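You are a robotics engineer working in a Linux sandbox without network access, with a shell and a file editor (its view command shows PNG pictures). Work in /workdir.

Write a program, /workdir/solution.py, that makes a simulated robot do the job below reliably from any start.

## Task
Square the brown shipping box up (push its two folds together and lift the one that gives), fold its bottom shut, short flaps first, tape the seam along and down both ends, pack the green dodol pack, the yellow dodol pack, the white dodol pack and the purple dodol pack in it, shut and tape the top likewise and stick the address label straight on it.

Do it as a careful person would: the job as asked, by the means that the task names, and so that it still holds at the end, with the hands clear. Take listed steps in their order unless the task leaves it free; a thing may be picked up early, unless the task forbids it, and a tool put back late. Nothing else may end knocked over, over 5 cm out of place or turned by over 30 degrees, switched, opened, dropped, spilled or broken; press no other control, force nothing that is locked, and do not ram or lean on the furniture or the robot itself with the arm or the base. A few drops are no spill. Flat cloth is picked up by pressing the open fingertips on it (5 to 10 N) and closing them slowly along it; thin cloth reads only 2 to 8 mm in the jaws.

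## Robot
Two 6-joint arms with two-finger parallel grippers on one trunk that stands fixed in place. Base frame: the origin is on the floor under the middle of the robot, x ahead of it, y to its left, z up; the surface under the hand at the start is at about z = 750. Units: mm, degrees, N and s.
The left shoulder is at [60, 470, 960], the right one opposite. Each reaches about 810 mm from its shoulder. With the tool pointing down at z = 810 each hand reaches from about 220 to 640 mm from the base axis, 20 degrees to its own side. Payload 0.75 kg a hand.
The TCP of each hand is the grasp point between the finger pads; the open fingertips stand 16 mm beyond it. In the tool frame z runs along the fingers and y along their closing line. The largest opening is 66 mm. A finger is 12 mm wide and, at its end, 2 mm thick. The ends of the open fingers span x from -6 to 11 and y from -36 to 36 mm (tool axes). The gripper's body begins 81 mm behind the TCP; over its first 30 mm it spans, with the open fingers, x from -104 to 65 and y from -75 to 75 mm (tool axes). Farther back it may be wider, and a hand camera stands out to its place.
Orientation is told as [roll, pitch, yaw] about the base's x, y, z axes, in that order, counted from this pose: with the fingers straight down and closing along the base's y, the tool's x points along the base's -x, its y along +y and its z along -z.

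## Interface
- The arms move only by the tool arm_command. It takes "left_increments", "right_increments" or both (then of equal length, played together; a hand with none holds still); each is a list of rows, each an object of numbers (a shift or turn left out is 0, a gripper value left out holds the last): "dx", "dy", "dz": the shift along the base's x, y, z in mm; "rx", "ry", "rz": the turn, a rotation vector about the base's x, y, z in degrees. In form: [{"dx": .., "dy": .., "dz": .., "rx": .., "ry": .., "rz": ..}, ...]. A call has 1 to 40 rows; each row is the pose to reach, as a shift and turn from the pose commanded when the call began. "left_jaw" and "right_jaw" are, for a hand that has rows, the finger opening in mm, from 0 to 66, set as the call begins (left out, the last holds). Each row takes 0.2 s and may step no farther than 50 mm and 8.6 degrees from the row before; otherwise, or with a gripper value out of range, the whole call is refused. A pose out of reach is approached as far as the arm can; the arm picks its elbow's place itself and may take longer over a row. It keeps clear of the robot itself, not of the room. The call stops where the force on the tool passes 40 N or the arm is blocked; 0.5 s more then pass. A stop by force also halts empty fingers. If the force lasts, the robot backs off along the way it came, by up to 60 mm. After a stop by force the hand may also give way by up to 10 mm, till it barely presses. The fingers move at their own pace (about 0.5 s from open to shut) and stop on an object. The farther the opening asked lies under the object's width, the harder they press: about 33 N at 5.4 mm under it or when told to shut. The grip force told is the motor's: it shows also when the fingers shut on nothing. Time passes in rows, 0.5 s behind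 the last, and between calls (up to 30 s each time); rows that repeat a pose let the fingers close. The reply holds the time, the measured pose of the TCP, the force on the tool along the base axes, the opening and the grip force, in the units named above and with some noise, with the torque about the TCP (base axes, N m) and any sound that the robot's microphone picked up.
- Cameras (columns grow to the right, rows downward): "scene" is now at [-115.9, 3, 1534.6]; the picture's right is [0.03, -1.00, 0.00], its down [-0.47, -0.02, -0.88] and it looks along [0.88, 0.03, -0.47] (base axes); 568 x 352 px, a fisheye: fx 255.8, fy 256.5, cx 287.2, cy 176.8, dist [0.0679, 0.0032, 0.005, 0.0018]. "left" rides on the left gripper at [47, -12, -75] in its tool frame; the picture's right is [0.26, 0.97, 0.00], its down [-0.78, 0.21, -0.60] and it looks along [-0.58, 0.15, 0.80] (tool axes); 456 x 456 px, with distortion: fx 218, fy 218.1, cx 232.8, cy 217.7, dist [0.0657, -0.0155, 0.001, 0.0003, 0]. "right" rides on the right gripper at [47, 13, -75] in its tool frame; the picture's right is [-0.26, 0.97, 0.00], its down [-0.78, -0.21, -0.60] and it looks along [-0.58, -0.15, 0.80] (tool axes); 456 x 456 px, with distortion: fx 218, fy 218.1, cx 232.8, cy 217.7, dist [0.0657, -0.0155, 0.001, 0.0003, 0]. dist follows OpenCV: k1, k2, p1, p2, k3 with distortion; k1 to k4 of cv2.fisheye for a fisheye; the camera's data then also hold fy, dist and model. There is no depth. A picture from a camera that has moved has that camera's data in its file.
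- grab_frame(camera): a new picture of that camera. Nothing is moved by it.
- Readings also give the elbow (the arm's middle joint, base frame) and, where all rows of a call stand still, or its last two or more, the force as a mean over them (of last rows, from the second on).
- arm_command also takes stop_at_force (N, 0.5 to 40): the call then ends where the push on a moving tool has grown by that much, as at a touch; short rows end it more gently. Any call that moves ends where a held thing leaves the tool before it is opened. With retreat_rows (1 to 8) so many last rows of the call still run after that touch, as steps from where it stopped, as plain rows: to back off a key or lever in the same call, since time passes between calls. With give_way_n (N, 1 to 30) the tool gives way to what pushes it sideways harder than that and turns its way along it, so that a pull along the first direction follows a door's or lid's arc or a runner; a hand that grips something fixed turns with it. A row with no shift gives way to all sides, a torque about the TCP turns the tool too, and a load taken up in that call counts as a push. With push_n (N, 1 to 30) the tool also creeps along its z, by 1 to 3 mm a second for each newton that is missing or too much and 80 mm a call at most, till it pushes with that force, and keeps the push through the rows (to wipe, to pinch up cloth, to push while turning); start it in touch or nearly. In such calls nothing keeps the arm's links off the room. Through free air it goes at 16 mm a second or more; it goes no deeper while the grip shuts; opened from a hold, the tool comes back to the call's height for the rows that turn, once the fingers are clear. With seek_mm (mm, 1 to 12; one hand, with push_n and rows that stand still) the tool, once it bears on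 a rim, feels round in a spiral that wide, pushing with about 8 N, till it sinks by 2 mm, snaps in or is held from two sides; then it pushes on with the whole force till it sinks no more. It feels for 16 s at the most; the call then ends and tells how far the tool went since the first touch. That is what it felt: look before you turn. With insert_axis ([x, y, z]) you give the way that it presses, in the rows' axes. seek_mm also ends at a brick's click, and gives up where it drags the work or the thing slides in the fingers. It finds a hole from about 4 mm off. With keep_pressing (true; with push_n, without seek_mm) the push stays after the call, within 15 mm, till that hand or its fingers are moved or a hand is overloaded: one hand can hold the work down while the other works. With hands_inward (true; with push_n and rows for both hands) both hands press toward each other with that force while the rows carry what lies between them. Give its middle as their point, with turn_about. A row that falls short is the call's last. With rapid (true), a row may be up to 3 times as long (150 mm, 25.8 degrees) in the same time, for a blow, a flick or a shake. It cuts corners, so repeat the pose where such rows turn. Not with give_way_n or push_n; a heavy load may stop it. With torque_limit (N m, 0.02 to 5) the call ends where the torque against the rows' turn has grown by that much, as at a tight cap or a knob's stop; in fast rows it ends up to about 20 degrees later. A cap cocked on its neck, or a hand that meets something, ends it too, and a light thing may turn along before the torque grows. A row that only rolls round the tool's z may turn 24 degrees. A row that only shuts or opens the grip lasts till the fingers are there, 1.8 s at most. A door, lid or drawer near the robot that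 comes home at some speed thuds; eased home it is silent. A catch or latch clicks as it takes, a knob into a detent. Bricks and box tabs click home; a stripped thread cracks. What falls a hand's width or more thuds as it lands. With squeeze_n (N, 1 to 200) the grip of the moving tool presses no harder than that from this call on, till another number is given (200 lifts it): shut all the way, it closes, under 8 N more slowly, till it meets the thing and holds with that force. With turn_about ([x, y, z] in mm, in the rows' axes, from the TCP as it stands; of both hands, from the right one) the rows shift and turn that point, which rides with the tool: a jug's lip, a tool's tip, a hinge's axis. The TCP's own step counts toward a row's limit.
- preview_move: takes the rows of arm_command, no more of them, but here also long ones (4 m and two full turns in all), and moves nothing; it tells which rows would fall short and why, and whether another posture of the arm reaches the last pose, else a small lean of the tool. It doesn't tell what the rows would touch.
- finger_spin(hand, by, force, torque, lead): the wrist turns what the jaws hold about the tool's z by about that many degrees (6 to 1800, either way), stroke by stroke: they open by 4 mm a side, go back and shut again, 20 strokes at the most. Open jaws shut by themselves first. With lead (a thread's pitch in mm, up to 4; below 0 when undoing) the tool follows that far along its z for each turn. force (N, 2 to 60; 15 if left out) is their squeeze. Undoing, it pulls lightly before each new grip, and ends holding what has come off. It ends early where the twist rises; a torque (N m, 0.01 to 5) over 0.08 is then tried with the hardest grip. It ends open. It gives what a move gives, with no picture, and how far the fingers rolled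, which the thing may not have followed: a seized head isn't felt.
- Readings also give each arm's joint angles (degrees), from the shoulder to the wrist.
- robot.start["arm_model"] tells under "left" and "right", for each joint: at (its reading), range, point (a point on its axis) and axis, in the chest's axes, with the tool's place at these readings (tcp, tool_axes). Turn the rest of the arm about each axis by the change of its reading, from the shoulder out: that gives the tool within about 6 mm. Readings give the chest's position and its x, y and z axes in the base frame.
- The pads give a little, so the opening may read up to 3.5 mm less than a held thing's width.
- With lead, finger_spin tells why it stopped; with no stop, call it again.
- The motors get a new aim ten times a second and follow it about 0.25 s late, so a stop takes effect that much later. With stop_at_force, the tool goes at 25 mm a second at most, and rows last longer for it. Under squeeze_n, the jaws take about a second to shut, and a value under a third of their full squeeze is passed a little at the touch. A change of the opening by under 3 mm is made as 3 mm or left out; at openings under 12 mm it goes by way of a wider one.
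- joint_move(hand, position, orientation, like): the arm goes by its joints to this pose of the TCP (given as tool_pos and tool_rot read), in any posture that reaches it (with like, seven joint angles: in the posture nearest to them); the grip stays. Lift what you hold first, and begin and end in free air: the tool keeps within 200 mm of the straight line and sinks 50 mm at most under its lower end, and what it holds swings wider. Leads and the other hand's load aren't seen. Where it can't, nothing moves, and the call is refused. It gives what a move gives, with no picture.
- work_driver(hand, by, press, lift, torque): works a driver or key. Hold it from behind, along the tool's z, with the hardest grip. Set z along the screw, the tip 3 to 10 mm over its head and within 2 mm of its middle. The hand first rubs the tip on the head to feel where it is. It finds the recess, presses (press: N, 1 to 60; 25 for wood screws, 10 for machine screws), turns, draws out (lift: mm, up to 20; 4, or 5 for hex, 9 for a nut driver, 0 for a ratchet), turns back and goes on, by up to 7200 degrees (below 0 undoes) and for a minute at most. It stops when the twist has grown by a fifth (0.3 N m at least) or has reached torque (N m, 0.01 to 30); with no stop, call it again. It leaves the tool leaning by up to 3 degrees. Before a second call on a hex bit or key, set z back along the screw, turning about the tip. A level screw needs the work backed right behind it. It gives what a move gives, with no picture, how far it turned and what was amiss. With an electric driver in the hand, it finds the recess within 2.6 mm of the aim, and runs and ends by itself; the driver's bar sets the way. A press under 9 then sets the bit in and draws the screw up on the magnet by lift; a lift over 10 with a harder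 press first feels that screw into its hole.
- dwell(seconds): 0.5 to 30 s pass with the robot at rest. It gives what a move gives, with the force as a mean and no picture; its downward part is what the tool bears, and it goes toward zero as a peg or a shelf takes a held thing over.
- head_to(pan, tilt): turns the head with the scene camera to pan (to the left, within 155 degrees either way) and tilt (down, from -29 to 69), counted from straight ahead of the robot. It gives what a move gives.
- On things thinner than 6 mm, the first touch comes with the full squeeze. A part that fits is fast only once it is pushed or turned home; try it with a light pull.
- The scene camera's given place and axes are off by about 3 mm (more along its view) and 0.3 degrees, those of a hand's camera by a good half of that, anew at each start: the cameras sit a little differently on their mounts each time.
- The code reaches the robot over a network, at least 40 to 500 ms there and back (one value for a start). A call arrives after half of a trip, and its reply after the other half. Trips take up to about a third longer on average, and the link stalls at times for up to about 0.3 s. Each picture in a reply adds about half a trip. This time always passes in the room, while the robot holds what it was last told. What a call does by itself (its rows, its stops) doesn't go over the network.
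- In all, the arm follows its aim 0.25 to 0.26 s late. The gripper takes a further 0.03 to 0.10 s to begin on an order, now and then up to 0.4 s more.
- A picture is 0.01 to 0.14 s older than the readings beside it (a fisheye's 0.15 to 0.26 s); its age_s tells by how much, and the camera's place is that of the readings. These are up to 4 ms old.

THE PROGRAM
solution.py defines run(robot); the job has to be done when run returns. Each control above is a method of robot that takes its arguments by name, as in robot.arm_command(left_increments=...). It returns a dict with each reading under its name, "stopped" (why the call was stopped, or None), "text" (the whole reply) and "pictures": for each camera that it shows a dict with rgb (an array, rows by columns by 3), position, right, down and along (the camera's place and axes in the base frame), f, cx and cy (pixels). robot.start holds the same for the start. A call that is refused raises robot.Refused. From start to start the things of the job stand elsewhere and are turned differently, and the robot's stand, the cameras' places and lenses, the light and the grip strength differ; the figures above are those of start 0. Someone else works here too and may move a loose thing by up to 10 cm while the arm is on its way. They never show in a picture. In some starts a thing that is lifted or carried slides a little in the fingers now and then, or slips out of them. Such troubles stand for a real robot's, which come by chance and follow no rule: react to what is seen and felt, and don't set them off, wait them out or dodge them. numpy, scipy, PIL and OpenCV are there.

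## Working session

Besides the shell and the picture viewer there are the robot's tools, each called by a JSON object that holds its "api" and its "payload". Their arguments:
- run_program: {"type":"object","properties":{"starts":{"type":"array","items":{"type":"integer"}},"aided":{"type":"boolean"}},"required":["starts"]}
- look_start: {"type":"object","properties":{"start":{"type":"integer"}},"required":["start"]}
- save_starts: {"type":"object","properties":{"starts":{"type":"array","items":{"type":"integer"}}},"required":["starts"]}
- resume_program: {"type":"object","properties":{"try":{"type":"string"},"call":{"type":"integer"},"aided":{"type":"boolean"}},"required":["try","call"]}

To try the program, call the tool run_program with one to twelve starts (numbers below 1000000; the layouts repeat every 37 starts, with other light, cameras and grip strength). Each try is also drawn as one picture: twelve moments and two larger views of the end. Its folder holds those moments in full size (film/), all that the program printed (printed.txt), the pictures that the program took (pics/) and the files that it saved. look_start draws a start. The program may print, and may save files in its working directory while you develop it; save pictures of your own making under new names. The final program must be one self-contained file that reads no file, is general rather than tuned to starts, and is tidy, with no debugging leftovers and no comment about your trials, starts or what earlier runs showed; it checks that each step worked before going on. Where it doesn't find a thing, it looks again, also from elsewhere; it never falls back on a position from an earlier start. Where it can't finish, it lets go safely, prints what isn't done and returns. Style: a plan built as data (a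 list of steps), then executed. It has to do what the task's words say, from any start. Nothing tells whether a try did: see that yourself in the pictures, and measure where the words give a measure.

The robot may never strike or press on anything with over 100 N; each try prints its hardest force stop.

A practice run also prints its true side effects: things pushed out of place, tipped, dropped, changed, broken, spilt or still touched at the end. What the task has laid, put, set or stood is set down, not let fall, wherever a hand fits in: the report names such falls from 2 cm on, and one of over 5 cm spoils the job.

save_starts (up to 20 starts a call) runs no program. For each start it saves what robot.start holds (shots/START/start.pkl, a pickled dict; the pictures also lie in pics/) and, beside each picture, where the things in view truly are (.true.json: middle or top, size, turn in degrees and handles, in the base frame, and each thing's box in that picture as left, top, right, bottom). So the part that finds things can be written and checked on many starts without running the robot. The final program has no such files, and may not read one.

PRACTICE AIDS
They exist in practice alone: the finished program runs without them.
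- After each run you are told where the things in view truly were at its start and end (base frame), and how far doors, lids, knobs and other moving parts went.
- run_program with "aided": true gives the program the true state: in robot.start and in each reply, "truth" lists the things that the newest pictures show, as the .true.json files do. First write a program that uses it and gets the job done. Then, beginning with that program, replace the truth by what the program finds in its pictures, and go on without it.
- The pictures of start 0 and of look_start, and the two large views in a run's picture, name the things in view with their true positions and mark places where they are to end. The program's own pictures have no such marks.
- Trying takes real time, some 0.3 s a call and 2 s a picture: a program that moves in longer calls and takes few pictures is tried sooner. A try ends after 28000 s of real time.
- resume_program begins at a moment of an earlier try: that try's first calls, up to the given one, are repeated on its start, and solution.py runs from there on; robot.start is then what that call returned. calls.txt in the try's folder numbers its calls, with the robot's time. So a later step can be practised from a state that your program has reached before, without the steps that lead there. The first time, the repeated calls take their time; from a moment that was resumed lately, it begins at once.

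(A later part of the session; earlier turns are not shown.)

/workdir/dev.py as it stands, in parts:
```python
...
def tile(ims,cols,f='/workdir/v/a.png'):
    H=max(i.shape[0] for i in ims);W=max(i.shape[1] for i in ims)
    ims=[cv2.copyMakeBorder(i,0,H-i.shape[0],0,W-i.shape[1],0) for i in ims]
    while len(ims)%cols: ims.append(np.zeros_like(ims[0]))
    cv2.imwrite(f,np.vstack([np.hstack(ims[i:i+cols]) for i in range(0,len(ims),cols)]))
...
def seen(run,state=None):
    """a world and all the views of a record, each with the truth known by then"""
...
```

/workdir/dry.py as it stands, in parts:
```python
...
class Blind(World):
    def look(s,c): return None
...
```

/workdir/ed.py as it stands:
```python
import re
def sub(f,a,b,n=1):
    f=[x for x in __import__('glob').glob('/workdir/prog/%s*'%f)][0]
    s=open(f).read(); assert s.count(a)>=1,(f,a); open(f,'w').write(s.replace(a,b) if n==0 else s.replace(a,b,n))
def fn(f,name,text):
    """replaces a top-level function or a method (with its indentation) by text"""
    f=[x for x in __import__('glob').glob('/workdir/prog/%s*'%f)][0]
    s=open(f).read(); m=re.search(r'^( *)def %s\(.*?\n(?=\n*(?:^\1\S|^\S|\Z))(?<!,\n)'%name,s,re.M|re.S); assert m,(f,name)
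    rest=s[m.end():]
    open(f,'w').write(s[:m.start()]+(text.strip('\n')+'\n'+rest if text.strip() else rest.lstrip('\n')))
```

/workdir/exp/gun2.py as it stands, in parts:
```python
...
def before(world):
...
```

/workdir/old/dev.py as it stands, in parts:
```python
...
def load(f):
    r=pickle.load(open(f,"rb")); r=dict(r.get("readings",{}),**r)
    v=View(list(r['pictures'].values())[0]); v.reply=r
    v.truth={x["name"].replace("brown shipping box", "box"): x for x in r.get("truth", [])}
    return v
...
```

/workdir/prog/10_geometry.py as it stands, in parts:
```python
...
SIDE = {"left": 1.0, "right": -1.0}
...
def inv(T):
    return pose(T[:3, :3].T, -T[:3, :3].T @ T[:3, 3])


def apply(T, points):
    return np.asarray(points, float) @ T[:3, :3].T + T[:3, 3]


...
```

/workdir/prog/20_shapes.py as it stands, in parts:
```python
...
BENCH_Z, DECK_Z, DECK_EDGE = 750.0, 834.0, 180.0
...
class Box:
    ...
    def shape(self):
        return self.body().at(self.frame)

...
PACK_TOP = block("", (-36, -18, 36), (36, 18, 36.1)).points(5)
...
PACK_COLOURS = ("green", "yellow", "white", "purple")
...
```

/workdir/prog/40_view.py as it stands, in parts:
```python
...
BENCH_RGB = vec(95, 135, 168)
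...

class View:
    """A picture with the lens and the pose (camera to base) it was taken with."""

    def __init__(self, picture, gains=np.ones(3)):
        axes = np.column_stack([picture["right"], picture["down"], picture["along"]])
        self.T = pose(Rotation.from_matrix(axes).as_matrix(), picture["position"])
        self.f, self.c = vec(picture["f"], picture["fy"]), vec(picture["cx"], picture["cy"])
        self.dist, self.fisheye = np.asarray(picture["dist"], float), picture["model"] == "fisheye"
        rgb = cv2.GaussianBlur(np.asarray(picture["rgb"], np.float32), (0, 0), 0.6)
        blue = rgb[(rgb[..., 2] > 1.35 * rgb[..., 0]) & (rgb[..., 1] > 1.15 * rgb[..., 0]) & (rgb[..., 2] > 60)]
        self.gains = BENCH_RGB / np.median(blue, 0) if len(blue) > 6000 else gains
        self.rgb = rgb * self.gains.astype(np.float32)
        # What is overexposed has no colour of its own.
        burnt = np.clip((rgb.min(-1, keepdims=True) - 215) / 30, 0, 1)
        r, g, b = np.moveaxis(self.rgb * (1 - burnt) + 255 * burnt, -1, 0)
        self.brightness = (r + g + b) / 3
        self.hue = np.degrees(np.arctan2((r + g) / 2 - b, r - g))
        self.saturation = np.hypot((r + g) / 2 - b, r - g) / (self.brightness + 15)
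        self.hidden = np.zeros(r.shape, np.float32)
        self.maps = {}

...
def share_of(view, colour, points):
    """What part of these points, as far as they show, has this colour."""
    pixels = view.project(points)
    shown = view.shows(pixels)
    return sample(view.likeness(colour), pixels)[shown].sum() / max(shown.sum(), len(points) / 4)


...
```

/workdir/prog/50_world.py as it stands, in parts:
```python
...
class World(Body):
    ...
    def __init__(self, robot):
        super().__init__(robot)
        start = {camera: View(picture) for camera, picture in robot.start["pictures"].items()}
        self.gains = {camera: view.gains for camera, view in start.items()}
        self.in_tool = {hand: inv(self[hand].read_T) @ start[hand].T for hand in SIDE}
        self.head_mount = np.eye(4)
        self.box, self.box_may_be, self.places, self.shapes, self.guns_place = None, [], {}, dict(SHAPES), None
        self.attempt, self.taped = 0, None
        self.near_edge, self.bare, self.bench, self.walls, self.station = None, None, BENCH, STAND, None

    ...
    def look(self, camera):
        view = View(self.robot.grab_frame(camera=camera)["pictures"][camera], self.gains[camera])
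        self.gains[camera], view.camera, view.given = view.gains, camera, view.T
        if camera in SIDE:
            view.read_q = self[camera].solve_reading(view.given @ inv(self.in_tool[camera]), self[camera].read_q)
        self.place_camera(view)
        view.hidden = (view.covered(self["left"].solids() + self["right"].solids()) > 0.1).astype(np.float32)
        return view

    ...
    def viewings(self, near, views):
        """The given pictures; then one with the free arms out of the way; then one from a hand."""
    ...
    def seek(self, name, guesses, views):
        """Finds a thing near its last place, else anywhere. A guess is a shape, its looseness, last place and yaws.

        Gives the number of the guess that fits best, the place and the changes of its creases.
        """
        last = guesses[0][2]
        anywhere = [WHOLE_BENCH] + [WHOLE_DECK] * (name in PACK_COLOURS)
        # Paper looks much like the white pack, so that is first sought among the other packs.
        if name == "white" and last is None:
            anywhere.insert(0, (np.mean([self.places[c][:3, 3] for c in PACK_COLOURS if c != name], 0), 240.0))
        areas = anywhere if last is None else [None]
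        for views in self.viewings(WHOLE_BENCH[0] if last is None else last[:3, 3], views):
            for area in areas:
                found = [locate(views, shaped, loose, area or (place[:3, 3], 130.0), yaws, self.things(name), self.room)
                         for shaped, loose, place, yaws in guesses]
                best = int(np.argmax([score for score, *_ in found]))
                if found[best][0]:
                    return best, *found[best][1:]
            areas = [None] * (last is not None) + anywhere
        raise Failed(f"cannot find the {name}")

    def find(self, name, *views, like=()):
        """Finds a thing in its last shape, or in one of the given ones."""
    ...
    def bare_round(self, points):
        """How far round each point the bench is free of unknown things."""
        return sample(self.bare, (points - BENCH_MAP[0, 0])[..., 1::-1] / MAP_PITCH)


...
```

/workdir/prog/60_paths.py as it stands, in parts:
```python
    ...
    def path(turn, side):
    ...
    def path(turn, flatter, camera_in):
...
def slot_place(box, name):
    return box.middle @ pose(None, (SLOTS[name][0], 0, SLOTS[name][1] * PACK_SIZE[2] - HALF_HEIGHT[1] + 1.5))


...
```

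```bash
cd /workdir && sed -n 135,317p prog/40_view.py; grep -n "def take_stock" -B30 -A40 prog/80_steps.py; grep -n "^SLOTS" -A30 prog/60_paths.py
```

```text
        steps = np.arange(-math.ceil(half / pitch), math.ceil(half / pitch) + 1) * pitch
        return middle + np.stack(np.meshgrid(steps, steps, height, indexing="ij"), -1)[:, :, 0]

    plane, patch = grid(radius + 1.5 * size), grid(1.5 * size)
    pixels = view.project(plane)
    free = view.shows(pixels) * (1 - sample(known, pixels))
    colours = [colour for colour in dict.fromkeys(solids.colours) if colour in COLOURS]
    maps = {c: ((sample(view.likeness(c), pixels) - 0.35) * free).astype(np.float32) for c in colours + [ground]}
    scores = []
    for yaw in yaws:
        depth = solids.at(level(*middle, yaw)).hits(view.eye, (patch - view.eye).reshape(-1, 3))
        seen = np.where(np.isfinite(depth.min(1)), np.array(solids.colours)[depth.argmin(1)], "")
        seen = seen.reshape(patch.shape[:2])
        inside = (seen != "").astype(np.float32)
        ring = cv2.dilate(inside, np.ones((7, 7))) - inside
        inside, ring = inside / inside.sum(), ring / ring.sum()
        scores.append(cv2.filter2D(maps[ground], -1, 0.4 * ring - inside) + sum(
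            cv2.filter2D(maps[c], -1, inside * (seen == c) - 0.6 * ring / len(colours)) for c in colours))
    score, turn = np.max(scores, 0), np.argmax(scores, 0)
    allowed = np.linalg.norm(plane[..., :2] - middle[:2], axis=-1) <= radius
    allowed[allowed] = np.abs(room.distance(plane[allowed] - height * UP)) < 12
    found = []
    while allowed.any() and len(found) < 5:
        best = np.unravel_index(np.argmax(np.where(allowed, score, -9)), score.shape)
        found.append((score[best], level(*plane[best][:2], middle[2], yaws[turn[best]])))
        allowed &= np.linalg.norm(plane - plane[best], axis=-1) > size
    return found


def edge_samples(solids, view):
    """Places along all edges, a few pixels apart: which solid, where on it, and the way the edge runs."""
    index, local, run = [], [], []
    for i, size in enumerate(solids.sizes):
        pitch = max(2.0, norm(solids.middles[i] - view.eye) / view.f[0] * (2.0 if view.fisheye else 6.0))
        lines = [(axis, np.insert(signs, axis, 0.0)) for axis in range(3)
                 for signs in itertools.product((-1.0, 1.0), repeat=2)]
        if solids.rounds[i]:
            eye = (view.eye - solids.middles[i]) @ solids.axes[i]
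            grazing = [atan(eye[1], eye[0]) + s * acos(size[0] / math.hypot(eye[0], eye[1])) for s in (-1, 1)]
            lines = [(2, vec(cos(a), sin(a), 0)) for a in grazing]
            a = np.linspace(0, 2 * math.pi, math.ceil(2 * math.pi * size[0] / pitch), endpoint=False)
            for end in (-1, 1):
                local.append(np.c_[np.cos(a), np.sin(a), np.full(len(a), end)])
                run.append(np.c_[-np.sin(a), np.cos(a), 0 * a])
        for axis, centre in lines:
            count = int(2 * size[axis] / pitch)
            local.append(centre + np.outer((np.arange(count) + 0.5) / max(count, 1) * 2 - 1, np.eye(3)[axis]))
            run.append(np.tile(np.eye(3)[axis], (count, 1)))
        index += [i] * (sum(map(len, local)) - len(index))
    return np.array(index), np.concatenate(local), np.einsum("nij,nj->ni", solids.axes[index], np.concatenate(run))


def outline(view, solids, others):
    """The edge samples at which the picture should change colour, their outward normals and both colours."""
    index, local, run = edge_samples(solids, view)
    points = solids.place(index, local)
    pixels = view.project(points)
    normals = (view.project(points + run) - pixels) @ ((0, -1), (1, 0))
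    normals /= np.linalg.norm(normals, axis=1, keepdims=True) + 1e-9
    keep = view.shows(pixels + 3 * normals) & view.shows(pixels - 3 * normals)
    index, local, points, pixels, normals = (a[keep] for a in (index, local, points, pixels, normals))
    if not len(index):
        return index, local, pixels, normals, index, index
    scene = solids + others
    names = np.array(scene.colours + ["other"])
    depth = scene.hits(view.eye, view.rays(pixels + normals * vec(-2.5, -0.2, 0, 0.2, 2.5)[:, None, None]))
    depth = np.c_[depth, np.full(len(depth), 1e6)].reshape(5, len(index), -1)
    first = names[depth.argmin(-1)]
    own = np.array(solids.colours)[index]
    keep = ((first[0] == first[1]) & (first[3] == first[4]) & ((first[1] == own) != (first[3] == own))
            & (depth[2].min(-1) > np.linalg.norm(points - view.eye, axis=1) - 3))
    flipped = first[3] == own
    normals[flipped] *= -1
    return tuple(a[keep] for a in (index, local, pixels, normals, own, np.where(flipped, first[1], first[3])))


def match_edges(view, pixels, normals, inner, outer, reach):
    """How far along each normal the expected change of colour lies, and how clear it is (0 where there is none)."""
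    steps = np.arange(-reach - 3, reach + 3.1, 0.5)
    lines = pixels[:, None] + normals[:, None] * steps[:, None]
    rgb = sample(view.rgb, lines)
    slope = np.linalg.norm(rgb[:, 2:] - rgb[:, :-2], axis=-1)[:, 4:-4]
    inside, outside = np.zeros(lines.shape[:2]), np.zeros(lines.shape[:2])
    for own, beyond in set(zip(inner, outer)):
        if own in COLOURS and beyond != "robot":
            rows = (inner == own) & (outer == beyond)
            inside[rows] = sample(view.likeness(own), lines[rows])
            outside[rows] = sample(view.likeness(beyond), lines[rows]) if beyond in COLOURS else 0.5 - inside[rows] / 2
            if beyond in ("bench", "deck"):
                inside[rows] = np.maximum(inside[rows], 0.4 - outside[rows])
    fit = (inside[:, :-12] + inside[:, 2:-10]) * (outside[:, 10:-2] + outside[:, 12:]) / 4 * view.shows(lines[:, 6:-6])
    before, at, after = slope[:, :-2], slope[:, 1:-1], slope[:, 2:]
    clarity = fit * (at >= before) * (at > after) * at / (at + 12) * (at > 5)
    rows, best = np.arange(len(pixels)), (clarity * (1 - 0.4 * np.abs(steps[6:-6]) / reach)).argmax(1)
    peak = (before - after)[rows, best] / np.minimum((before - 2 * at + after)[rows, best], -1e-6) / 4
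    return steps[6:-6][best] + np.clip(peak, -0.25, 0.25), clarity[rows, best]


def fit_edges(views, model, guess, spread, others, reaches=(6, 3, 1.5), cameras=None, first=None):
    """Fits the numbers of `model` to the pictures; `cameras` may set the views' poses from them too.

    Gives the numbers and, for each view, how many edge samples it should show and how many of them fit.
    """
    numbers, spread = np.array(guess if first is None else first, float), np.array(spread, float)

    def build(numbers):
        if cameras:
            cameras(numbers)
        return model(numbers)

    for reach in reaches:
        solids, matches = build(numbers), []
        for view in views:
            index, local, pixels, normals, inner, outer = outline(view, solids, others)
            shift, clarity = match_edges(view, pixels, normals, inner, outer, reach)
            telling = np.isin(inner, list(COLOURS)) & np.isin(outer, list(COLOURS))
            matches.append((view, index, local, pixels + normals * shift[:, None], normals, clarity, telling))

        def misses(numbers):
            solids = build(numbers)
            return [((view.project(solids.place(index, local)) - target) * normals).sum(1)
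                    for view, index, local, target, normals, _, _ in matches]

        clarity = np.concatenate([match[5] for match in matches])
        miss = np.concatenate(misses(numbers))
        slopes = np.array([np.concatenate(misses(numbers + 0.05 * e)) - miss for e in np.eye(len(numbers))]).T / 0.05
        change = np.zeros(len(numbers))
        for scale in np.geomspace(reach, max(0.4, reach / 4), 6):
            weights = 4 * clarity * (clarity > 0.08) / (1 + ((miss + slopes @ change) / scale) ** 2) ** 1.5
            change = -np.linalg.solve(slopes.T * weights @ slopes + np.diag(spread ** -2.0),
                                      slopes.T @ (weights * miss) + (numbers - guess) / spread ** 2)
        numbers = numbers + change
    return numbers, np.array([(match[6].sum(), ((np.abs(miss) < 1) & (match[5] > 0.08) & match[6]).sum())
                              for match, miss in zip(matches, misses(numbers))])


def colour_match(view, solids, others):
    """What part of a thing, as far as it shows, has the colours that it should have."""
    inside = np.array(list(itertools.product((-0.7, -0.25, 0.25, 0.7), repeat=3)))
    points = solids.place(np.arange(len(solids.sizes)).repeat(len(inside)), np.tile(inside, (len(solids.sizes), 1)))
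    pixels, first = view.project(points), (solids + others).hits(view.eye, points - view.eye).argmin(1)
    seen = np.array(solids.colours + [""] * len(others.colours))[first]
    shown = view.shows(pixels) & np.isin(seen, list(COLOURS))
    matching = sum(sample(view.likeness(c), pixels)[shown & (seen == c)].sum() for c in set(seen[shown]))
    return matching / max(shown.sum(), 8)


def surroundings_match(view, solids, others):
    """Along what part of a thing's outline the picture shows, just outside it, what is known to be there."""
    _, _, pixels, normals, _, beyond = outline(view, solids, others)
    return sum(sample(view.likeness(c), pixels + 3 * normals)[beyond == c].sum()
               for c in set(beyond) & set(COLOURS)) / max(len(beyond), 8)


def locate(views, shaped, loose, area, yaws, things, room):
    """How well and where a thing shows in the first view, refined in all of them; a score of 0 if it does not show.

    `shaped` gives its solids from the changes of its creases, which are as uncertain as `loose` says.
    """
    view, solids, found = views[0], shaped(0 * loose), [(0.0, None, None)]
    known, rough = view.covered(things), []
    for score, T in search(view, solids, *area, yaws, known, room):
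        if score > 0.2:
            # Far from the middle of the area, the thing is seen from another side than was assumed.
            if norm(T[:3, 3] - area[0]) > 130:
                T = search(view, solids, T[:3, 3], 25, yaws, known, room)[0][1]
            rough += search(view, solids, T[:3, 3], 25, yaw_of(T) + np.arange(-12, 13, 3), known, room)[:1]
    for score, T in rough:
        stayed = norm(T[:3, 3] - area[0]) < 20
        if score > (0.65 if len(loose) and not stayed else 0.33):
            spread = np.r_[10, 10, 10, loose]
            reaches = (6, 6, 4, 2, 1.5) if len(loose) else (4, 2, 1.5) if view.fisheye else (9, 4, 2)
            numbers, counts = fit_edges(views, lambda p: shaped(p[3:]).at(slid(T, p)), 0 * spread, spread,
                                        things + room, reaches)
            expected, fitting = counts.sum(0)
            T, change = slid(T, numbers), numbers[3:]
            needed = 0.4 if not len(loose) else 0.5 if stayed else 0.62
            placed = shaped(change).at(T)
            if fitting >= max(12, needed * expected) and (stayed or colour_match(view, placed, things) > 0.45):
                apart = 0.0 if len(loose) else surroundings_match(view, placed, things + room)
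                found.append((score + fitting / expected + apart, T, change))
    return max(found, key=lambda option: option[0])

539-    askew = yaw_of(find_label(world))
540-    world.rest(*SIDE)
541-    if abs(askew) > 6:
542-        print(f"The label sticks {askew:.0f} degrees askew.")
543-
544-
545-def put_down(world, hand):
546-    """Empties a hand: what it still holds goes back; what it has lost is sought below it."""
547-    arm, name = world[hand], world[hand].holds
548-    if name == "label":
549-        return
550-    if name and arm.has_hold:
551-        return put_gun_back(world) if name == "gun" else put_pack(world, hand, waiting_place(world, hand))
552-    if name:
553-        x, y = arm.held.at(arm.T).middles[0, :2]
554-        world.places[name] = level(x, y, DECK_Z if x < DECK_EDGE else BENCH_Z, 0)
555-    arm.hold(None)
556-    if arm.pinches:
557-        world.grip(hand, min(max(arm.opening + 15, PINCH_OPENING), WIDE_OPEN))
558-
559-
560-def let_go(world):
561-    """Frees the hands and takes them out of the way."""
562-    for hand in SIDE:
563-        world.swing(hand, world[hand].q)
564-    for hand in sorted(SIDE, key=lambda h: not world[h].holds):
565-        put_down(world, hand)
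566-        world.rest(hand)
567-
568-
569:def take_stock(world):
570-    """After a mishap: looks where the things are and what has become of the box."""
571-    let_go(world)
572-    if world.station is not None:
573-        view = world.look("scene")
574-        world.find_box(view, like=[world.box] + world.box_may_be)
575-        for name in list(world.places):
576-            world.find(name, view, like=GUN_STANCES if name == "gun" else ())
577-
578-
424:SLOTS = dict(zip(PACK_COLOURS, ((58, 0, 25, -15), (-35, 0, 10, 15), (58, 1, 25, -15), (-35, 1, 10, 15))))
425-
426-
427-def slot_place(box, name):
428-    return box.middle @ pose(None, (SLOTS[name][0], 0, SLOTS[name][1] * PACK_SIZE[2] - HALF_HEIGHT[1] + 1.5))
429-
430-
431-def packing(box, name, grasp):
432-    """A held pack is lowered into its place between the flaps."""
433-    end = slot_place(box, name) @ grasp
434-    over = box.lid @ pose(tool_axes(lean(0, 25), Y), (-35, 0, 130))
435-    way = [blend(over, end, 0.5)] if SLOTS[name][0] > 0 else [raised(end, box.lid[2, 3] + 60 - end[2, 3])]
436-    return [dict(come=[over], enter=way + [backed(end, 12)], put=[raised(end, -2)],
437-                 leave=[backed(end, 12)] + way + [over])]
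438-
439-
440-LABEL_SPOT, LABEL_DABS = pose(None, (0, 36, 0)), (30, 12, -6, -22, -38, 40)
441-LABEL_DROOP = pose(None, (-33, 0, 0)) @ pose(rot(Y, 8)) @ pose(None, (33, 0, 0))
442-
443-
444-def label_grasp(slant, side):
445-    """The tool in the frame of the label that it pinches by its near end."""
446-    return touching(tool_axes(lean(slant, 90), side * UP), (-33, 0, 0), TIP)
447-
448-
449-def pitched(T, point, pitch):
450-    """A tool pose pointed down by `pitch` more, with its fingertips at `point`."""
451-    return touching(rot(cross(UP, T[:3, 2]), pitch) @ T[:3, :3], point, TIP)
452-
453-
454-def taking_label(feeder, grasp):
```

```bash
cd /workdir && python3 - <<'EOF'
import cv2,numpy as np
d='runs/120_start95/pics/'
L=[]
for n in ('440_left','447_left','455_right'):
    L.append(cv2.imread(d+n+'.png'))
s=cv2.imread(d+'452_scene.png'); s=cv2.resize(s,None,fx=2.4,fy=2.4,interpolation=cv2.INTER_CUBIC)[:700]
top=np.hstack(L); s=np.pad(s,((0,0),(0,top.shape[1]-s.shape[1]),(0,0)))
cv2.imwrite('v/a.png',np.vstack([top,s]))
EOF
grep -n "PACK_TOP" prog/*.py; sed -n 1,80p dev.py | cut -c1-200
```

```text
prog/20_shapes.py:200:PACK_TOP = block("", (-36, -18, 36), (36, 18, 36.1)).points(5)
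prog/80_steps.py:461:    if share_of(world.look(hand), name, apply(slot_place(world.box, name), PACK_TOP)) < 0.2:
import pickle, json, os, sys, glob, time
for _f in sorted(glob.glob('/workdir/prog/[0-8]*.py')): exec(compile(open(_f).read(), _f, 'exec'))
np.set_printoptions(precision=1, suppress=True, linewidth=200)
def things(s):
    d={}
    for f in glob.glob(f'/workdir/shots/{s%37}/pics/*.true.json'):
        for x in json.load(open(f))['things']: d[x['name'].replace("brown shipping box","box")]=x
    return d
def load_png(f):
    j=json.load(open(f[:-4]+'.json')); j['rgb']=cv2.imread(f)[:,:,::-1].copy(); return View(j)
FLAT=np.column_stack([X,UP,-Y])
def flat_from_truth(t):
    """level pose of the middle of the flat box; x points from fold A to fold C"""
    yaw=t['box inside']['yaw']; R=rot(UP,yaw); P=[]
    S=box_solids(2,OPEN,OPEN)
    for w,n in enumerate(('front','right','back','left')):
        for i,k in ((w,'box %s wall'%n if w else 'box'),(4+w,'box %s bottom flap'%n),(8+w,'box %s top flap'%n)):
            if k in t: m=S.middles[i]; P.append(np.array(t[k]['centre'])-R@vec(-m[0],m[2],0))
    return level(*np.mean(P,0)[:2],750,yaw)
GUNS={0:(547,-539,17),2:(459,-599,10),6:(530,-559,-2),9:(546,-585,18),19:(512,-501,-8),28:(488,-488,12),32:(459,-448,10),36:(519,-615,11),26:(459,-498,10)}
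def layout(s):
    t=things(s); out={'flat':flat_from_truth(t)}
    for c in PACK_COLOURS:
        x=t.get(c+' dodol pack')
        if x: out[c]=level(*x['centre'][:2],750,x['yaw'])
    x=t.get('address label')
    if x: out['feeder']=level(*x['centre'][:2],825,x['yaw']+90)@inv(LABEL_ON_FEEDER)
    if s%37 in GUNS: g=GUNS[s%37]; out['gun']=level(g[0],g[1],750,g[2])
    return out
def rest_view(s): return load_png(sorted(glob.glob(f'/workdir/runs/058_start{s}/pics/*scene.png'))[-1])
RESTS=(0,2,6,9,14,16,19,20,23,28,32,36)
def ids(v,S):
    h,w=v.rgb.shape[:2]; px=np.stack(np.meshgrid(np.arange(w),np.arange(h)),-1).reshape(-1,2)
    c=v.project(S.points(60)); keep=((px>c.min(0)-3)&(px<c.max(0)+3)).all(1)
    out=np.full(len(px),-1)
    if keep.any():
        d=S.hits(v.T[:3,3],v.rays(px[keep])); out[keep]=np.where(np.isfinite(d.min(1)),d.argmin(1),-1)
    return out.reshape(h,w)
def draw(v,S,others=NOTHING,s=3,im=None,col=(0,255,0)):
    if im is None: im=cv2.resize(np.clip(v.rgb/v.gains,0,255).astype(np.uint8)[:,:,::-1],None,fx=s,fy=s,interpolation=cv2.INTER_CUBIC)
    for p in outline(v,S,others)[2]: cv2.circle(im,tuple(np.round((p+0.5)*s-0.5).astype(int).tolist()),1 if s>2 else 0,col,-1)
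    return im
FLATBOX=box_solids(2,OPEN,OPEN).at(pose(np.column_stack([-X,UP,Y]),(0,0,0)))
FLATBOX=FLATBOX.at(pose(None,(0,0,6.3)))
def tile(ims,cols,f='/workdir/v/a.png'):
    H=max(i.shape[0] for i in ims);W=max(i.shape[1] for i in ims)
    ims=[cv2.copyMakeBorder(i,0,H-i.shape[0],0,W-i.shape[1],0) for i in ims]
    while len(ims)%cols: ims.append(np.zeros_like(ims[0]))
    cv2.imwrite(f,np.vstack([np.hstack(ims[i:i+cols]) for i in range(0,len(ims),cols)]))
def pack_solids(c): return SHAPES.get(c,SHAPES['white'])
exec(compile(open('/workdir/prog/95_debug.py').read(),'95_debug.py','exec'))
def records(run):
    out=[]
    with open(f'/workdir/runs/{run}/record.pkl','rb') as f:
        while True:
            try: out.append(pickle.load(f))
            except EOFError: break
    return out
def decoded(r): return dict(r,pictures={c:dict(p,rgb=cv2.imdecode(p['rgb'],1)) for c,p in r.get('pictures',{}).items()})
class Replay:
    class Refused(Exception): pass
    def __init__(s,run,at=0): s.log=records(run); s.i=at+1; s.start=decoded(s.log[at][2])
    def __getattr__(s,name):
        def call(**a):
            n,_,r=s.log[s.i]; s.i+=1
            assert n==name,(s.i,n,name)
            if 'refused' in r: raise s.Refused(r['refused'])
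            return decoded(r)
        return call
OFFLINE=True
def seen(run,state=None):
    """a world and all the views of a record, each with the truth known by then"""
    log=records(run); R=Replay(run); TRUTH.clear(); w=World(Recorder(R)); views=[]
    if state is not None: load_state(w,f'/workdir/runs/{run}/state%02d.pkl'%state)
    for i,(n,a,r) in enumerate(log[1:],1):
        R.i=i
        if 'refused' in r: continue
        if n=='grab_frame': v=w.look(a['camera']); v.call=i; v.truth=dict(TRUTH); v.opening={h:w[h].opening for h in SIDE}; v.tools={h:w[h].T for h in SIDE}; views.append(v)
        else: w.call(n)
    return w,views
```

View /workdir/v/a.png

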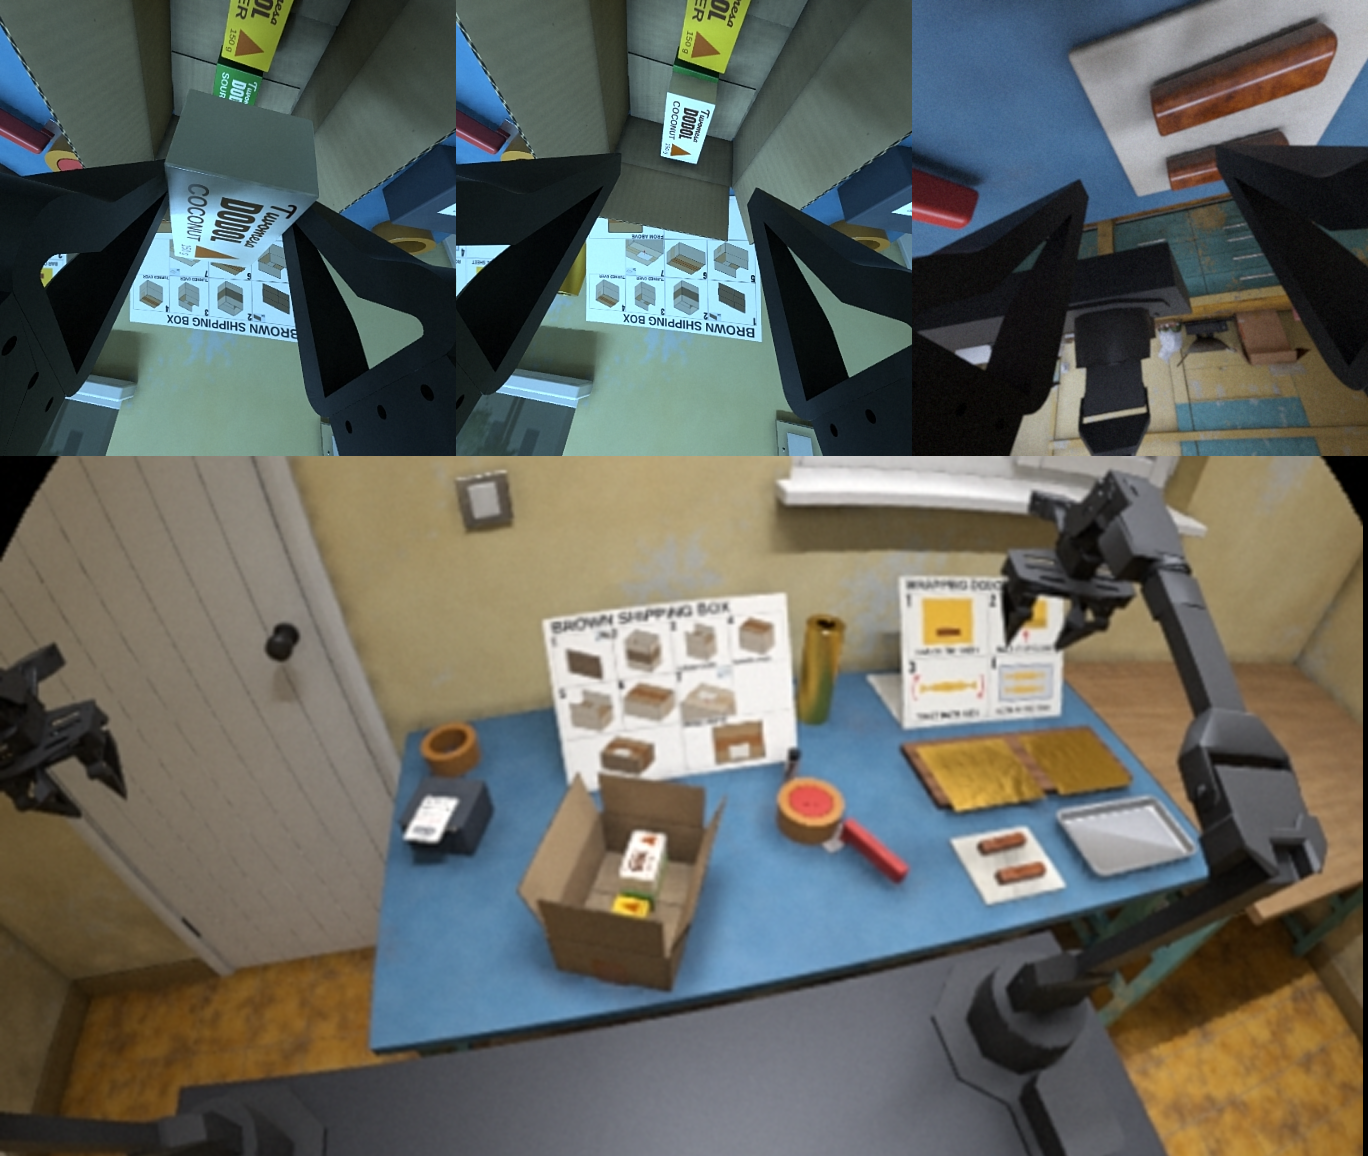

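```bash
cd /workdir && cat > gains.py <<'EOF'
from dev import *
run,cam=sys.argv[1:3]
g=np.ones(3)
for f in sorted(glob.glob(f'runs/{run}/pics/*_{cam}.png')):
    j=json.load(open(f[:-4]+'.json')); j['rgb']=cv2.imread(f)[:,:,::-1].copy()
    rgb=cv2.GaussianBlur(j['rgb'].astype(np.float32),(0,0),0.6)
    m=(rgb[...,2]>1.35*rgb[...,0])&(rgb[...,1]>1.15*rgb[...,0])&(rgb[...,2]>60)
    v=View(j,g); g=v.gains
    print(f.split('/')[-1][:3],m.sum(),np.round(g*100).astype(int),'mean',rgb.reshape(-1,3).mean(0).round(), end=' | ' if len(sys.argv)>3 else '\n')
EOF
python3 gains.py 120_start95 left | awk 'NR%3==1 || NR>44'
```

```text
000 70710 [88 92 98] mean [ 80. 102. 102.]
020 95343 [165 117  98] mean [ 69. 100. 114.]
030 94821 [183 151 139] mean [ 65.  91. 103.]
072 89779 [146 112 113] mean [61. 87. 93.]
086 109654 [168 161 154] mean [58. 83. 95.]
095 83944 [183 134 122] mean [54. 79. 88.]
113 85899 [164 133 130] mean [50. 75. 90.]
131 89449 [182 130 116] mean [ 63.  92. 111.]
145 102285 [197 189 183] mean [55. 76. 86.]
217 45837 [85 90 91] mean [67. 87. 88.]
338 62401 [161 137 122] mean [61. 82. 90.]
357 48441 [198 189 188] mean [42. 59. 58.]
371 103890 [165 159 153] mean [61. 83. 93.]
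387 96422 [171 166 159] mean [57. 77. 83.]
407 40325 [94 90 93] mean [77. 98. 95.]
417 84774 [193 188 182] mean [53. 71. 82.]
419 91589 [188 181 174] mean [55. 74. 88.]
426 81943 [206 200 193] mean [49. 66. 76.]
428 90635 [176 170 164] mean [59. 80. 94.]
440 37824 [107 101 102] mean [66. 85. 85.]
447 38827 [84 89 92] mean [78. 99. 97.]
```

```bash
cd /workdir && cat > gains2.py <<'EOF'
from dev import *
def load(f): return cv2.GaussianBlur(cv2.imread(f)[:,:,::-1].astype(np.float32),(0,0),0.6)
def old(rgb):
    blue=rgb[(rgb[...,2]>1.35*rgb[...,0])&(rgb[...,1]>1.15*rgb[...,0])&(rgb[...,2]>60)]
    return blue
if __name__=='__main__':
  run,cam=sys.argv[1:3]
  for f in sorted(glob.glob(f'runs/{run}/pics/*_{cam}.png'))[::int(sys.argv[3])]:
    rgb=load(f); blue=old(rgb); r=np.log(blue[:,2]/(blue[:,0]+1))
    h=np.histogram(r,np.arange(0.3,1.55,0.1))[0]
    print(f.split('/')[-1][:3],' '.join('%3d'%(x//1000) for x in h))
EOF
python3 gains2.py 120_start95 left 3; echo; python3 gains2.py 120_start95 right 9;  echo; python3 gains2.py 120_start94 left 6
```

```text
000  29  13   1   0   0   1   4  10   6   0   0   0
020   4   9   6  13   0   1   3  13  36   4   0   0
030   8   7   9  35   2   1   2   7  17   1   0   0
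072  26  11   1   1   0   0   1  15  27   2   0   0
086   2   3   9  81   0   0   1   3   5   0   0   0
095   9   6   1   1   1   2   2  20  26  11   0   0
113   7   8   3   2   2   2   8  30  17   1   0   0
131  12   6   0   0   2   1   2  20  35   4   0   0
145   8   4   8  73   3   1   0   0   0   0   0   0
217  10  19  10   0   0   0   0   0   3   0   0   0
338   7   3   3  17   1   1   0   4  19   1   0   0
357   3   4  11  27   0   0   0   0   0   0   0   0
371   1   1   9  86   0   1   0   1   0   0   0   0
387   1   2  10  78   0   0   0   1   0   0   0   0
407  20   7   1   0   1   1   1   0   3   0   0   0
419   8   3   7  59   1   0   0   1   6   1   0   0
440  12  13   1   0   1   0   1   0   3   0   0   0

000   0   1   7  30  15   0   0   0   0   0   0   0
150   0   0   0   4   4   0   0   0   0   0   0   0
273   0   0   0   3   5   0   0   0   0   0   0   0
462   3   5   4  27  12   0   0   0   0   0   0   0
489   3   5   3  24  15   0   0   0   0   0   0   0
516   4   5   5  30  11   0   0   0   0   0   0   0
548   0   0   8  29  20   0   0   0   0   0   0   0
578   0   0   8  30  19   0   0   0   0   0   0   0
610   0   0   9  32  21   0   0   0   0   0   0   0

000   1   5  15   3   0   0   0   0   0   0   0   0
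030   1   3  20  20   0   0   0   0   0   0   0   0
085   0   1   3   5   0   0   0   0   0   0   0   0
109   1   2  32  22   0   0   0   0   0   0   0   0
130   0   6  27  13   0   0   0   0   0   0   0   0
295   0   3  34  16   0   0   0   0   0   0   0   0
353   0   0   1   2   0   0   0   0   0   0   0   0
373   0   0   3   5   0   0   0   0   0   0   0   0
393   0   0   0   0   0   0   0   0   0   0   0   0
496   0   0   7  20   0   0   0   0   0   0   0   0
```

```bash
cd /workdir && cat > gains3.py <<'EOF'
from dev import *
from gains2 import load, old
rows=[]; seen=set()
for f in sorted(glob.glob('shots/*/pics/000_*.png'))+sorted(glob.glob('runs/*/pics/000_*.png')):
    s=f.split('/')[1].split('start')[-1]; cam=f.split('_')[-1][:-4]
    if (s,cam) in seen or not os.path.exists(f[:-4]+'.json'): continue
    j=json.load(open(f[:-4]+'.json'))
    if f.startswith('runs') and int(f.split('/')[1][:3])<82: continue
    if f.startswith('runs') and int(f.split('/')[1][:3]) in (85,86,87,89,90,92,93,94,95,96,97,98,99,101,103,105,106,107,108,110,111,112,113,114,115,116): continue
    seen.add((s,cam))
    rgb=load(f).reshape(-1,3); rgb=rgb[rgb[:,2]>45]
    r=np.log(rgb[:,2]/(rgb[:,0]+1)); o=np.argsort(r); top=r[o[-4000]]
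    c=rgb[r>top-0.25]; m=np.median(c,0); b=old(load(f)); mo=np.median(b,0) if len(b) else m*np.nan
    rows.append((s,cam,top,len(c),np.log(m[2]/m[0]),np.log(m[1]/m[0]),m[2],len(b),np.log(mo[2]/mo[0])))
pickle.dump(rows,open('v/casts.pkl','wb'))
for cam in ('scene','left','right'):
    R=[x for x in rows if x[1]==cam]; print(cam,len(R))
    for k,n in ((2,'top'),(3,'count'),(4,'b/r'),(5,'g/r'),(6,'b'),(7,'oldcount')):
        print('  ',n,np.array2string(np.percentile([x[k] for x in R],(0,2,10,50,90,98,100)),precision=2))
    print('   differ',[(x[0],round(x[4],2),round(x[8],2),x[7]) for x in R if not abs(x[4]-x[8])<0.08 or x[7]<8000])
EOF
python3 gains3.py 2>&1 | sed 's/np.float32//g'
```

```text
scene 173
   top [0.33 0.44 0.5  0.58 0.67 0.72 0.76]
   count [11060.   11987.28 12540.2  14418.   16526.4  17232.2  17515.  ]
   b/r [0.3  0.43 0.48 0.56 0.66 0.7  0.75]
   g/r [0.23 0.26 0.3  0.35 0.4  0.43 0.49]
   b [102.05 108.46 121.15 150.67 189.22 217.47 240.11]
   oldcount [ 9614.   11495.56 12552.2  14590.   16669.4  17558.44 18901.  ]
   differ []
left 173
   top [0.3  0.42 0.48 0.58 0.66 0.71 1.13]
   count [17742.   20221.52 23234.   29753.   38357.   42580.52 47114.  ]
   b/r [0.26 0.35 0.44 0.53 0.62 0.67 1.09]
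   g/r [0.14 0.24 0.26 0.33 0.36 0.41 0.68]
   b [ 96.3  110.12 130.61 160.17 187.25 208.22 244.1 ]
   oldcount [ 4870.  17968.8 22269.  29376.  38260.  43389.4 70710. ]
   differ [('81', (0.26), (0.34), 4870), ('95', (1.09), (0.46), 70710)]
right 173
   top [0.45 0.5  0.54 0.62 0.7  0.76 0.88]
   count [26791.   27631.88 34050.8  47167.   56915.2  61960.2  63518.  ]
   b/r [0.39 0.45 0.48 0.58 0.65 0.69 0.8 ]
   g/r [0.24 0.28 0.3  0.36 0.4  0.43 0.48]
   b [105.79 115.18 130.15 156.58 185.52 198.81 241.56]
   oldcount [26202.   28061.24 34723.   48367.   57381.2  61577.72 64324.  ]
   differ []
```

```bash
cd /workdir && cat > /tmp/e.py <<'EOF'
from ed import *
sub('40', '''class View:
    """A picture with the lens and the pose (camera to base) it was taken with."""

    def __init__(self, picture, gains=np.ones(3)):
''', '''def colour_balance(rgb):
    """The gains that undo a camera's colour cast, from a picture in which the bench is the bluest large thing."""
    lit = rgb[rgb[..., 2] > 45]
    blueness = lit[:, 2] / (lit[:, 0] + 1)
    return BENCH_RGB / np.median(lit[blueness > 0.78 * np.sort(blueness)[-4000:].min()], 0)


class View:
    """A picture with the lens and the pose (camera to base) it was taken with; `last` is that camera's one before."""

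    def __init__(self, picture, last=None):
''')
sub('40', '''        blue = rgb[(rgb[..., 2] > 1.35 * rgb[..., 0]) & (rgb[..., 1] > 1.15 * rgb[..., 0]) & (rgb[..., 2] > 60)]
        self.gains = BENCH_RGB / np.median(blue, 0) if len(blue) > 6000 else gains
''', '''        self.balance, self.gains = (last.balance, last.gains) if last else [colour_balance(rgb)] * 2
        r, g, b = np.moveaxis(rgb * self.balance, -1, 0)
        blue = rgb[(b > 1.35 * r) & (g > 1.15 * r) & (rgb[..., 2] > 60)]
        if len(blue) > 6000:
            self.gains = BENCH_RGB / np.median(blue, 0)
''')
sub('50', '''        start = {camera: View(picture) for camera, picture in robot.start["pictures"].items()}
        self.gains = {camera: view.gains for camera, view in start.items()}
        self.in_tool = {hand: inv(self[hand].read_T) @ start[hand].T for hand in SIDE}
''', '''        self.views = {camera: View(picture) for camera, picture in robot.start["pictures"].items()}
        self.in_tool = {hand: inv(self[hand].read_T) @ self.views[hand].T for hand in SIDE}
''')
sub('50', '''[camera], self.gains[camera])
        self.gains[camera], view.camera, view.given = view.gains, camera, view.T
''', '''[camera], self.views[camera])
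        self.views[camera], view.camera, view.given = view, camera, view.T
''')
sub('50', '''                best = int(np.argmax([score for score, *_ in found]))
                if found[best][0]:
                    return best, *found[best][1:]
''', '''                best = int(np.argmax([score for score, *_ in found]))
                score, place, change = found[best]
                # What has stood on the bench all along is not a pack that has gone astray.
                astray = area and last is not None and name in PACK_COLOURS
                if score and not (astray and place[2, 3] < DECK_Z - 1 and self.bare_round(place[:3, 3]) < 10):
                    return best, place, change
''')
sub('80', '''    if share_of(world.look(hand), name, apply(slot_place(world.box, name), PACK_TOP)) < 0.2:
''', '''    top = apply(slot_place(world.box, name), PACK_TOP)
    if all(share_of(view, name, top) < 0.2 for view, in world.viewings(top.mean(0), [world.look(hand)])):
''')
EOF
PYTHONPATH=. python3 /tmp/e.py; grep -n "gains" prog/*.py dry.py | cut -c1-160
cat > gains4.py <<'EOF'
from dev import *
# new against old gains over all pictures of some runs
def oldg(rgb,g):
    blue=rgb[(rgb[...,2]>1.35*rgb[...,0])&(rgb[...,1]>1.15*rgb[...,0])&(rgb[...,2]>60)]
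    return BENCH_RGB/np.median(blue,0) if len(blue)>6000 else g
for d in sys.argv[1:]:
    out=[]
    for cam in ('scene','left','right'):
        last=None; g=np.ones(3); D=[]; C=[]; CO=[]
        for f in sorted(glob.glob(f'{d}/pics/*_{cam}.png')):
            j=json.load(open(f[:-4]+'.json')); j['rgb']=cv2.imread(f)[:,:,::-1].copy()
            last=View(j,last); g=oldg(last.rgb/last.gains,g)
            D.append(np.abs(np.log(last.gains/g)).max()); C.append(np.log(last.gains[0]/last.gains[2])); CO.append(np.log(g[0]/g[2]))
        out.append('%s max %.2f n>.05 %d/%d range %.2f (old %.2f)'%(cam[0],max(D),(np.array(D)>0.05).sum(),len(D),np.ptp(C),np.ptp(CO)))
    print(d[5:],' | '.join(out))
EOF
export OMP_NUM_THREADS=1; (python3 gains4.py runs/119_* runs/109_start81 > v/g0.txt &  python3 gains4.py runs/120_* > v/g1.txt; wait); cat v/g0.txt v/g1.txt
```

```text
prog/40_view.py:26:    """The gains that undo a camera's colour cast, from a picture in which the bench is the bluest large thing."""
prog/40_view.py:41:        self.balance, self.gains = (last.balance, last.gains) if last else [colour_balance(rgb)] * 2
prog/40_view.py:45:            self.gains = BENCH_RGB / np.median(blue, 0)
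prog/40_view.py:46:        self.rgb = rgb * self.gains.astype(np.float32)
prog/60_paths.py:395:    """A hand that presses on the box leans against the sideways pushes of another hand's path."""
119_start73 s max 0.03 n>.05 0/54 range 0.05 (old 0.04) | l max 0.00 n>.05 0/59 range 0.07 (old 0.07) | r max 0.01 n>.05 0/40 range 0.06 (old 0.06)
119_start74 s max 0.03 n>.05 0/47 range 0.05 (old 0.05) | l max 0.31 n>.05 1/57 range 0.08 (old 0.08) | r max 0.00 n>.05 0/37 range 0.10 (old 0.10)
119_start75 s max 0.02 n>.05 0/47 range 0.04 (old 0.05) | l max 0.13 n>.05 2/55 range 0.11 (old 0.11) | r max 0.01 n>.05 0/37 range 0.12 (old 0.12)
119_start76 s max 0.01 n>.05 0/52 range 0.03 (old 0.04) | l max 0.13 n>.05 9/59 range 0.10 (old 0.10) | r max 0.01 n>.05 0/40 range 0.13 (old 0.13)
119_start77 s max 0.01 n>.05 0/51 range 0.04 (old 0.05) | l max 0.34 n>.05 10/55 range 0.13 (old 0.13) | r max 0.04 n>.05 0/39 range 0.14 (old 0.17)
119_start78 s max 0.01 n>.05 0/47 range 0.06 (old 0.06) | l max 0.04 n>.05 0/55 range 0.13 (old 0.11) | r max 0.03 n>.05 0/37 range 0.11 (old 0.12)
119_start79 s max 0.01 n>.05 0/49 range 0.04 (old 0.04) | l max 0.03 n>.05 0/56 range 0.15 (old 0.12) | r max 0.01 n>.05 0/38 range 0.15 (old 0.14)
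119_start80 s max 0.03 n>.05 0/52 range 0.06 (old 0.07) | l max 0.01 n>.05 0/56 range 0.10 (old 0.10) | r max 0.01 n>.05 0/39 range 0.13 (old 0.14)
119_start82 s max 0.02 n>.05 0/53 range 0.06 (old 0.06) | l max 0.10 n>.05 1/55 range 0.17 (old 0.15) | r max 0.02 n>.05 0/39 range 0.14 (old 0.13)
119_start83 s max 0.03 n>.05 0/48 range 0.06 (old 0.05) | l max 0.04 n>.05 0/55 range 0.11 (old 0.11) | r max 0.00 n>.05 0/37 range 0.14 (old 0.14)
119_start84 s max 0.01 n>.05 0/47 range 0.04 (old 0.04) | l max 0.01 n>.05 0/55 range 0.14 (old 0.13) | r max 0.46 n>.05 2/39 range 0.13 (old 0.13)
119_start85 s max 0.01 n>.05 0/49 range 0.05 (old 0.06) | l max 0.00 n>.05 0/55 range 0.12 (old 0.12) | r max 0.00 n>.05 0/37 range 0.07 (old 0.07)
109_start81 s max 0.01 n>.05 0/87 range 0.04 (old 0.04) | l max 0.56 n>.05 25/69 range 0.15 (old 0.25) | r max 0.01 n>.05 0/69 range 0.14 (old 0.14)
120_start104 s max 0.15 n>.05 14/48 range 0.05 (old 0.04) | l max 0.07 n>.05 2/58 range 0.10 (old 0.09) | r max 0.02 n>.05 0/37 range 0.13 (old 0.12)
120_start86 s max 0.01 n>.05 0/47 range 0.03 (old 0.02) | l max 0.08 n>.05 1/55 range 0.09 (old 0.08) | r max 0.01 n>.05 0/37 range 0.15 (old 0.15)
120_start88 s max 0.00 n>.05 0/47 range 0.05 (old 0.05) | l max 0.00 n>.05 0/55 range 0.11 (old 0.11) | r max 0.01 n>.05 0/37 range 0.11 (old 0.11)
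120_start89 s max 0.01 n>.05 0/47 range 0.05 (old 0.06) | l max 0.00 n>.05 0/55 range 0.10 (old 0.10) | r max 0.01 n>.05 0/37 range 0.13 (old 0.15)
120_start90 s max 0.01 n>.05 0/47 range 0.07 (old 0.07) | l max 0.42 n>.05 2/55 range 0.13 (old 0.16) | r max 0.10 n>.05 1/37 range 0.17 (old 0.20)
120_start91 s max 0.01 n>.05 0/47 range 0.05 (old 0.05) | l max 0.01 n>.05 0/55 range 0.10 (old 0.10) | r max 0.01 n>.05 0/37 range 0.13 (old 0.13)
120_start92 s max 0.01 n>.05 0/50 range 0.03 (old 0.03) | l max 0.00 n>.05 0/56 range 0.11 (old 0.11) | r max 0.03 n>.05 0/38 range 0.11 (old 0.13)
120_start93 s max 0.04 n>.05 0/49 range 0.04 (old 0.06) | l max 0.05 n>.05 0/61 range 0.12 (old 0.12) | r max 0.02 n>.05 0/38 range 0.10 (old 0.15)
120_start94 s max 0.00 n>.05 0/48 range 0.05 (old 0.05) | l max 0.02 n>.05 0/56 range 0.14 (old 0.14) | r max 0.00 n>.05 0/37 range 0.12 (old 0.13)
120_start95 s max 0.00 n>.05 0/60 range 0.05 (old 0.05) | l max 0.88 n>.05 48/50 range 0.24 (old 0.63) | r max 0.03 n>.05 0/75 range 0.14 (old 0.14)
120_start96 s max 0.00 n>.05 0/49 range 0.04 (old 0.04) | l max 0.00 n>.05 0/55 range 0.12 (old 0.12) | r max 0.00 n>.05 0/38 range 0.11 (old 0.11)
120_start97 s max 0.00 n>.05 0/55 range 0.05 (old 0.05) | l max 0.39 n>.05 11/61 range 0.20 (old 0.13) | r max 0.03 n>.05 0/42 range 0.14 (old 0.14)
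```

```bash
cd /workdir && cat > gains5.py <<'EOF'
from dev import *
def oldg(rgb,g):
    m=(rgb[...,2]>1.35*rgb[...,0])&(rgb[...,1]>1.15*rgb[...,0])&(rgb[...,2]>60)
    return (BENCH_RGB/np.median(rgb[m],0) if m.sum()>6000 else g),m
ims=[]
for d,cam,k in (('120_start104','scene',2),('120_start97','left',2),('119_start77','left',2),('119_start84','right',1),('120_start90','left',1)):
    last=None; g=np.ones(3); rows=[]
    for f in sorted(glob.glob(f'runs/{d}/pics/*_{cam}.png')):
        j=json.load(open(f[:-4]+'.json')); j['rgb']=cv2.imread(f)[:,:,::-1].copy()
        last=View(j,last); raw=last.rgb/last.gains; g,m=oldg(raw,g)
        r_,g_,b_=np.moveaxis(raw*last.balance,-1,0); n=(b_>1.35*r_)&(g_>1.15*r_)&(raw[...,2]>60)
        rows.append((np.abs(np.log(last.gains/g)).max(),f,m,n,g,last.gains,raw))
    rows.sort(key=lambda r:-r[0])
    for D,f,m,n,g,gn,raw in rows[:k]:
        print(f,'old',m.sum(),(g*100).round(),'new',n.sum(),(gn*100).round(),'bal',(last.balance*100).round())
        im=raw.copy(); im[m&~n]=(255,0,0); im[n&~m]=(0,255,0)
        ims.append(cv2.resize(np.clip(im,0,255).astype(np.uint8)[:,:,::-1],(340,300)))
tile(ims,4)
EOF
python3 gains5.py
```

```text
runs/120_start104/pics/329_scene.png old 9400 [ 95. 105. 119.] new 16557 [ 82.  93. 108.] bal [ 84.  95. 109.]
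runs/120_start104/pics/231_scene.png old 10435 [ 90.  99. 112.] new 17080 [ 81.  91. 105.] bal [ 84.  95. 109.]
runs/120_start97/pics/430_left.png old 5136 [122. 118. 121.] new 6042 [156. 165. 179.] bal [90. 94. 98.]
runs/120_start97/pics/432_left.png old 3878 [122. 118. 121.] new 4449 [156. 165. 179.] bal [90. 94. 98.]
runs/119_start77/pics/420_left.png old 6157 [107. 103.  99.] new 5972 [149. 143. 133.] bal [116. 114. 106.]
runs/119_start77/pics/402_left.png old 6073 [108. 103.  99.] new 5931 [149. 143. 133.] bal [116. 114. 106.]
runs/119_start84/pics/327_right.png old 5967 [110. 112. 113.] new 6022 [175. 175. 176.] bal [108. 110. 111.]
runs/120_start90/pics/140_left.png old 6093 [94. 92. 92.] new 5270 [142. 133. 126.] bal [112. 107. 104.]
```

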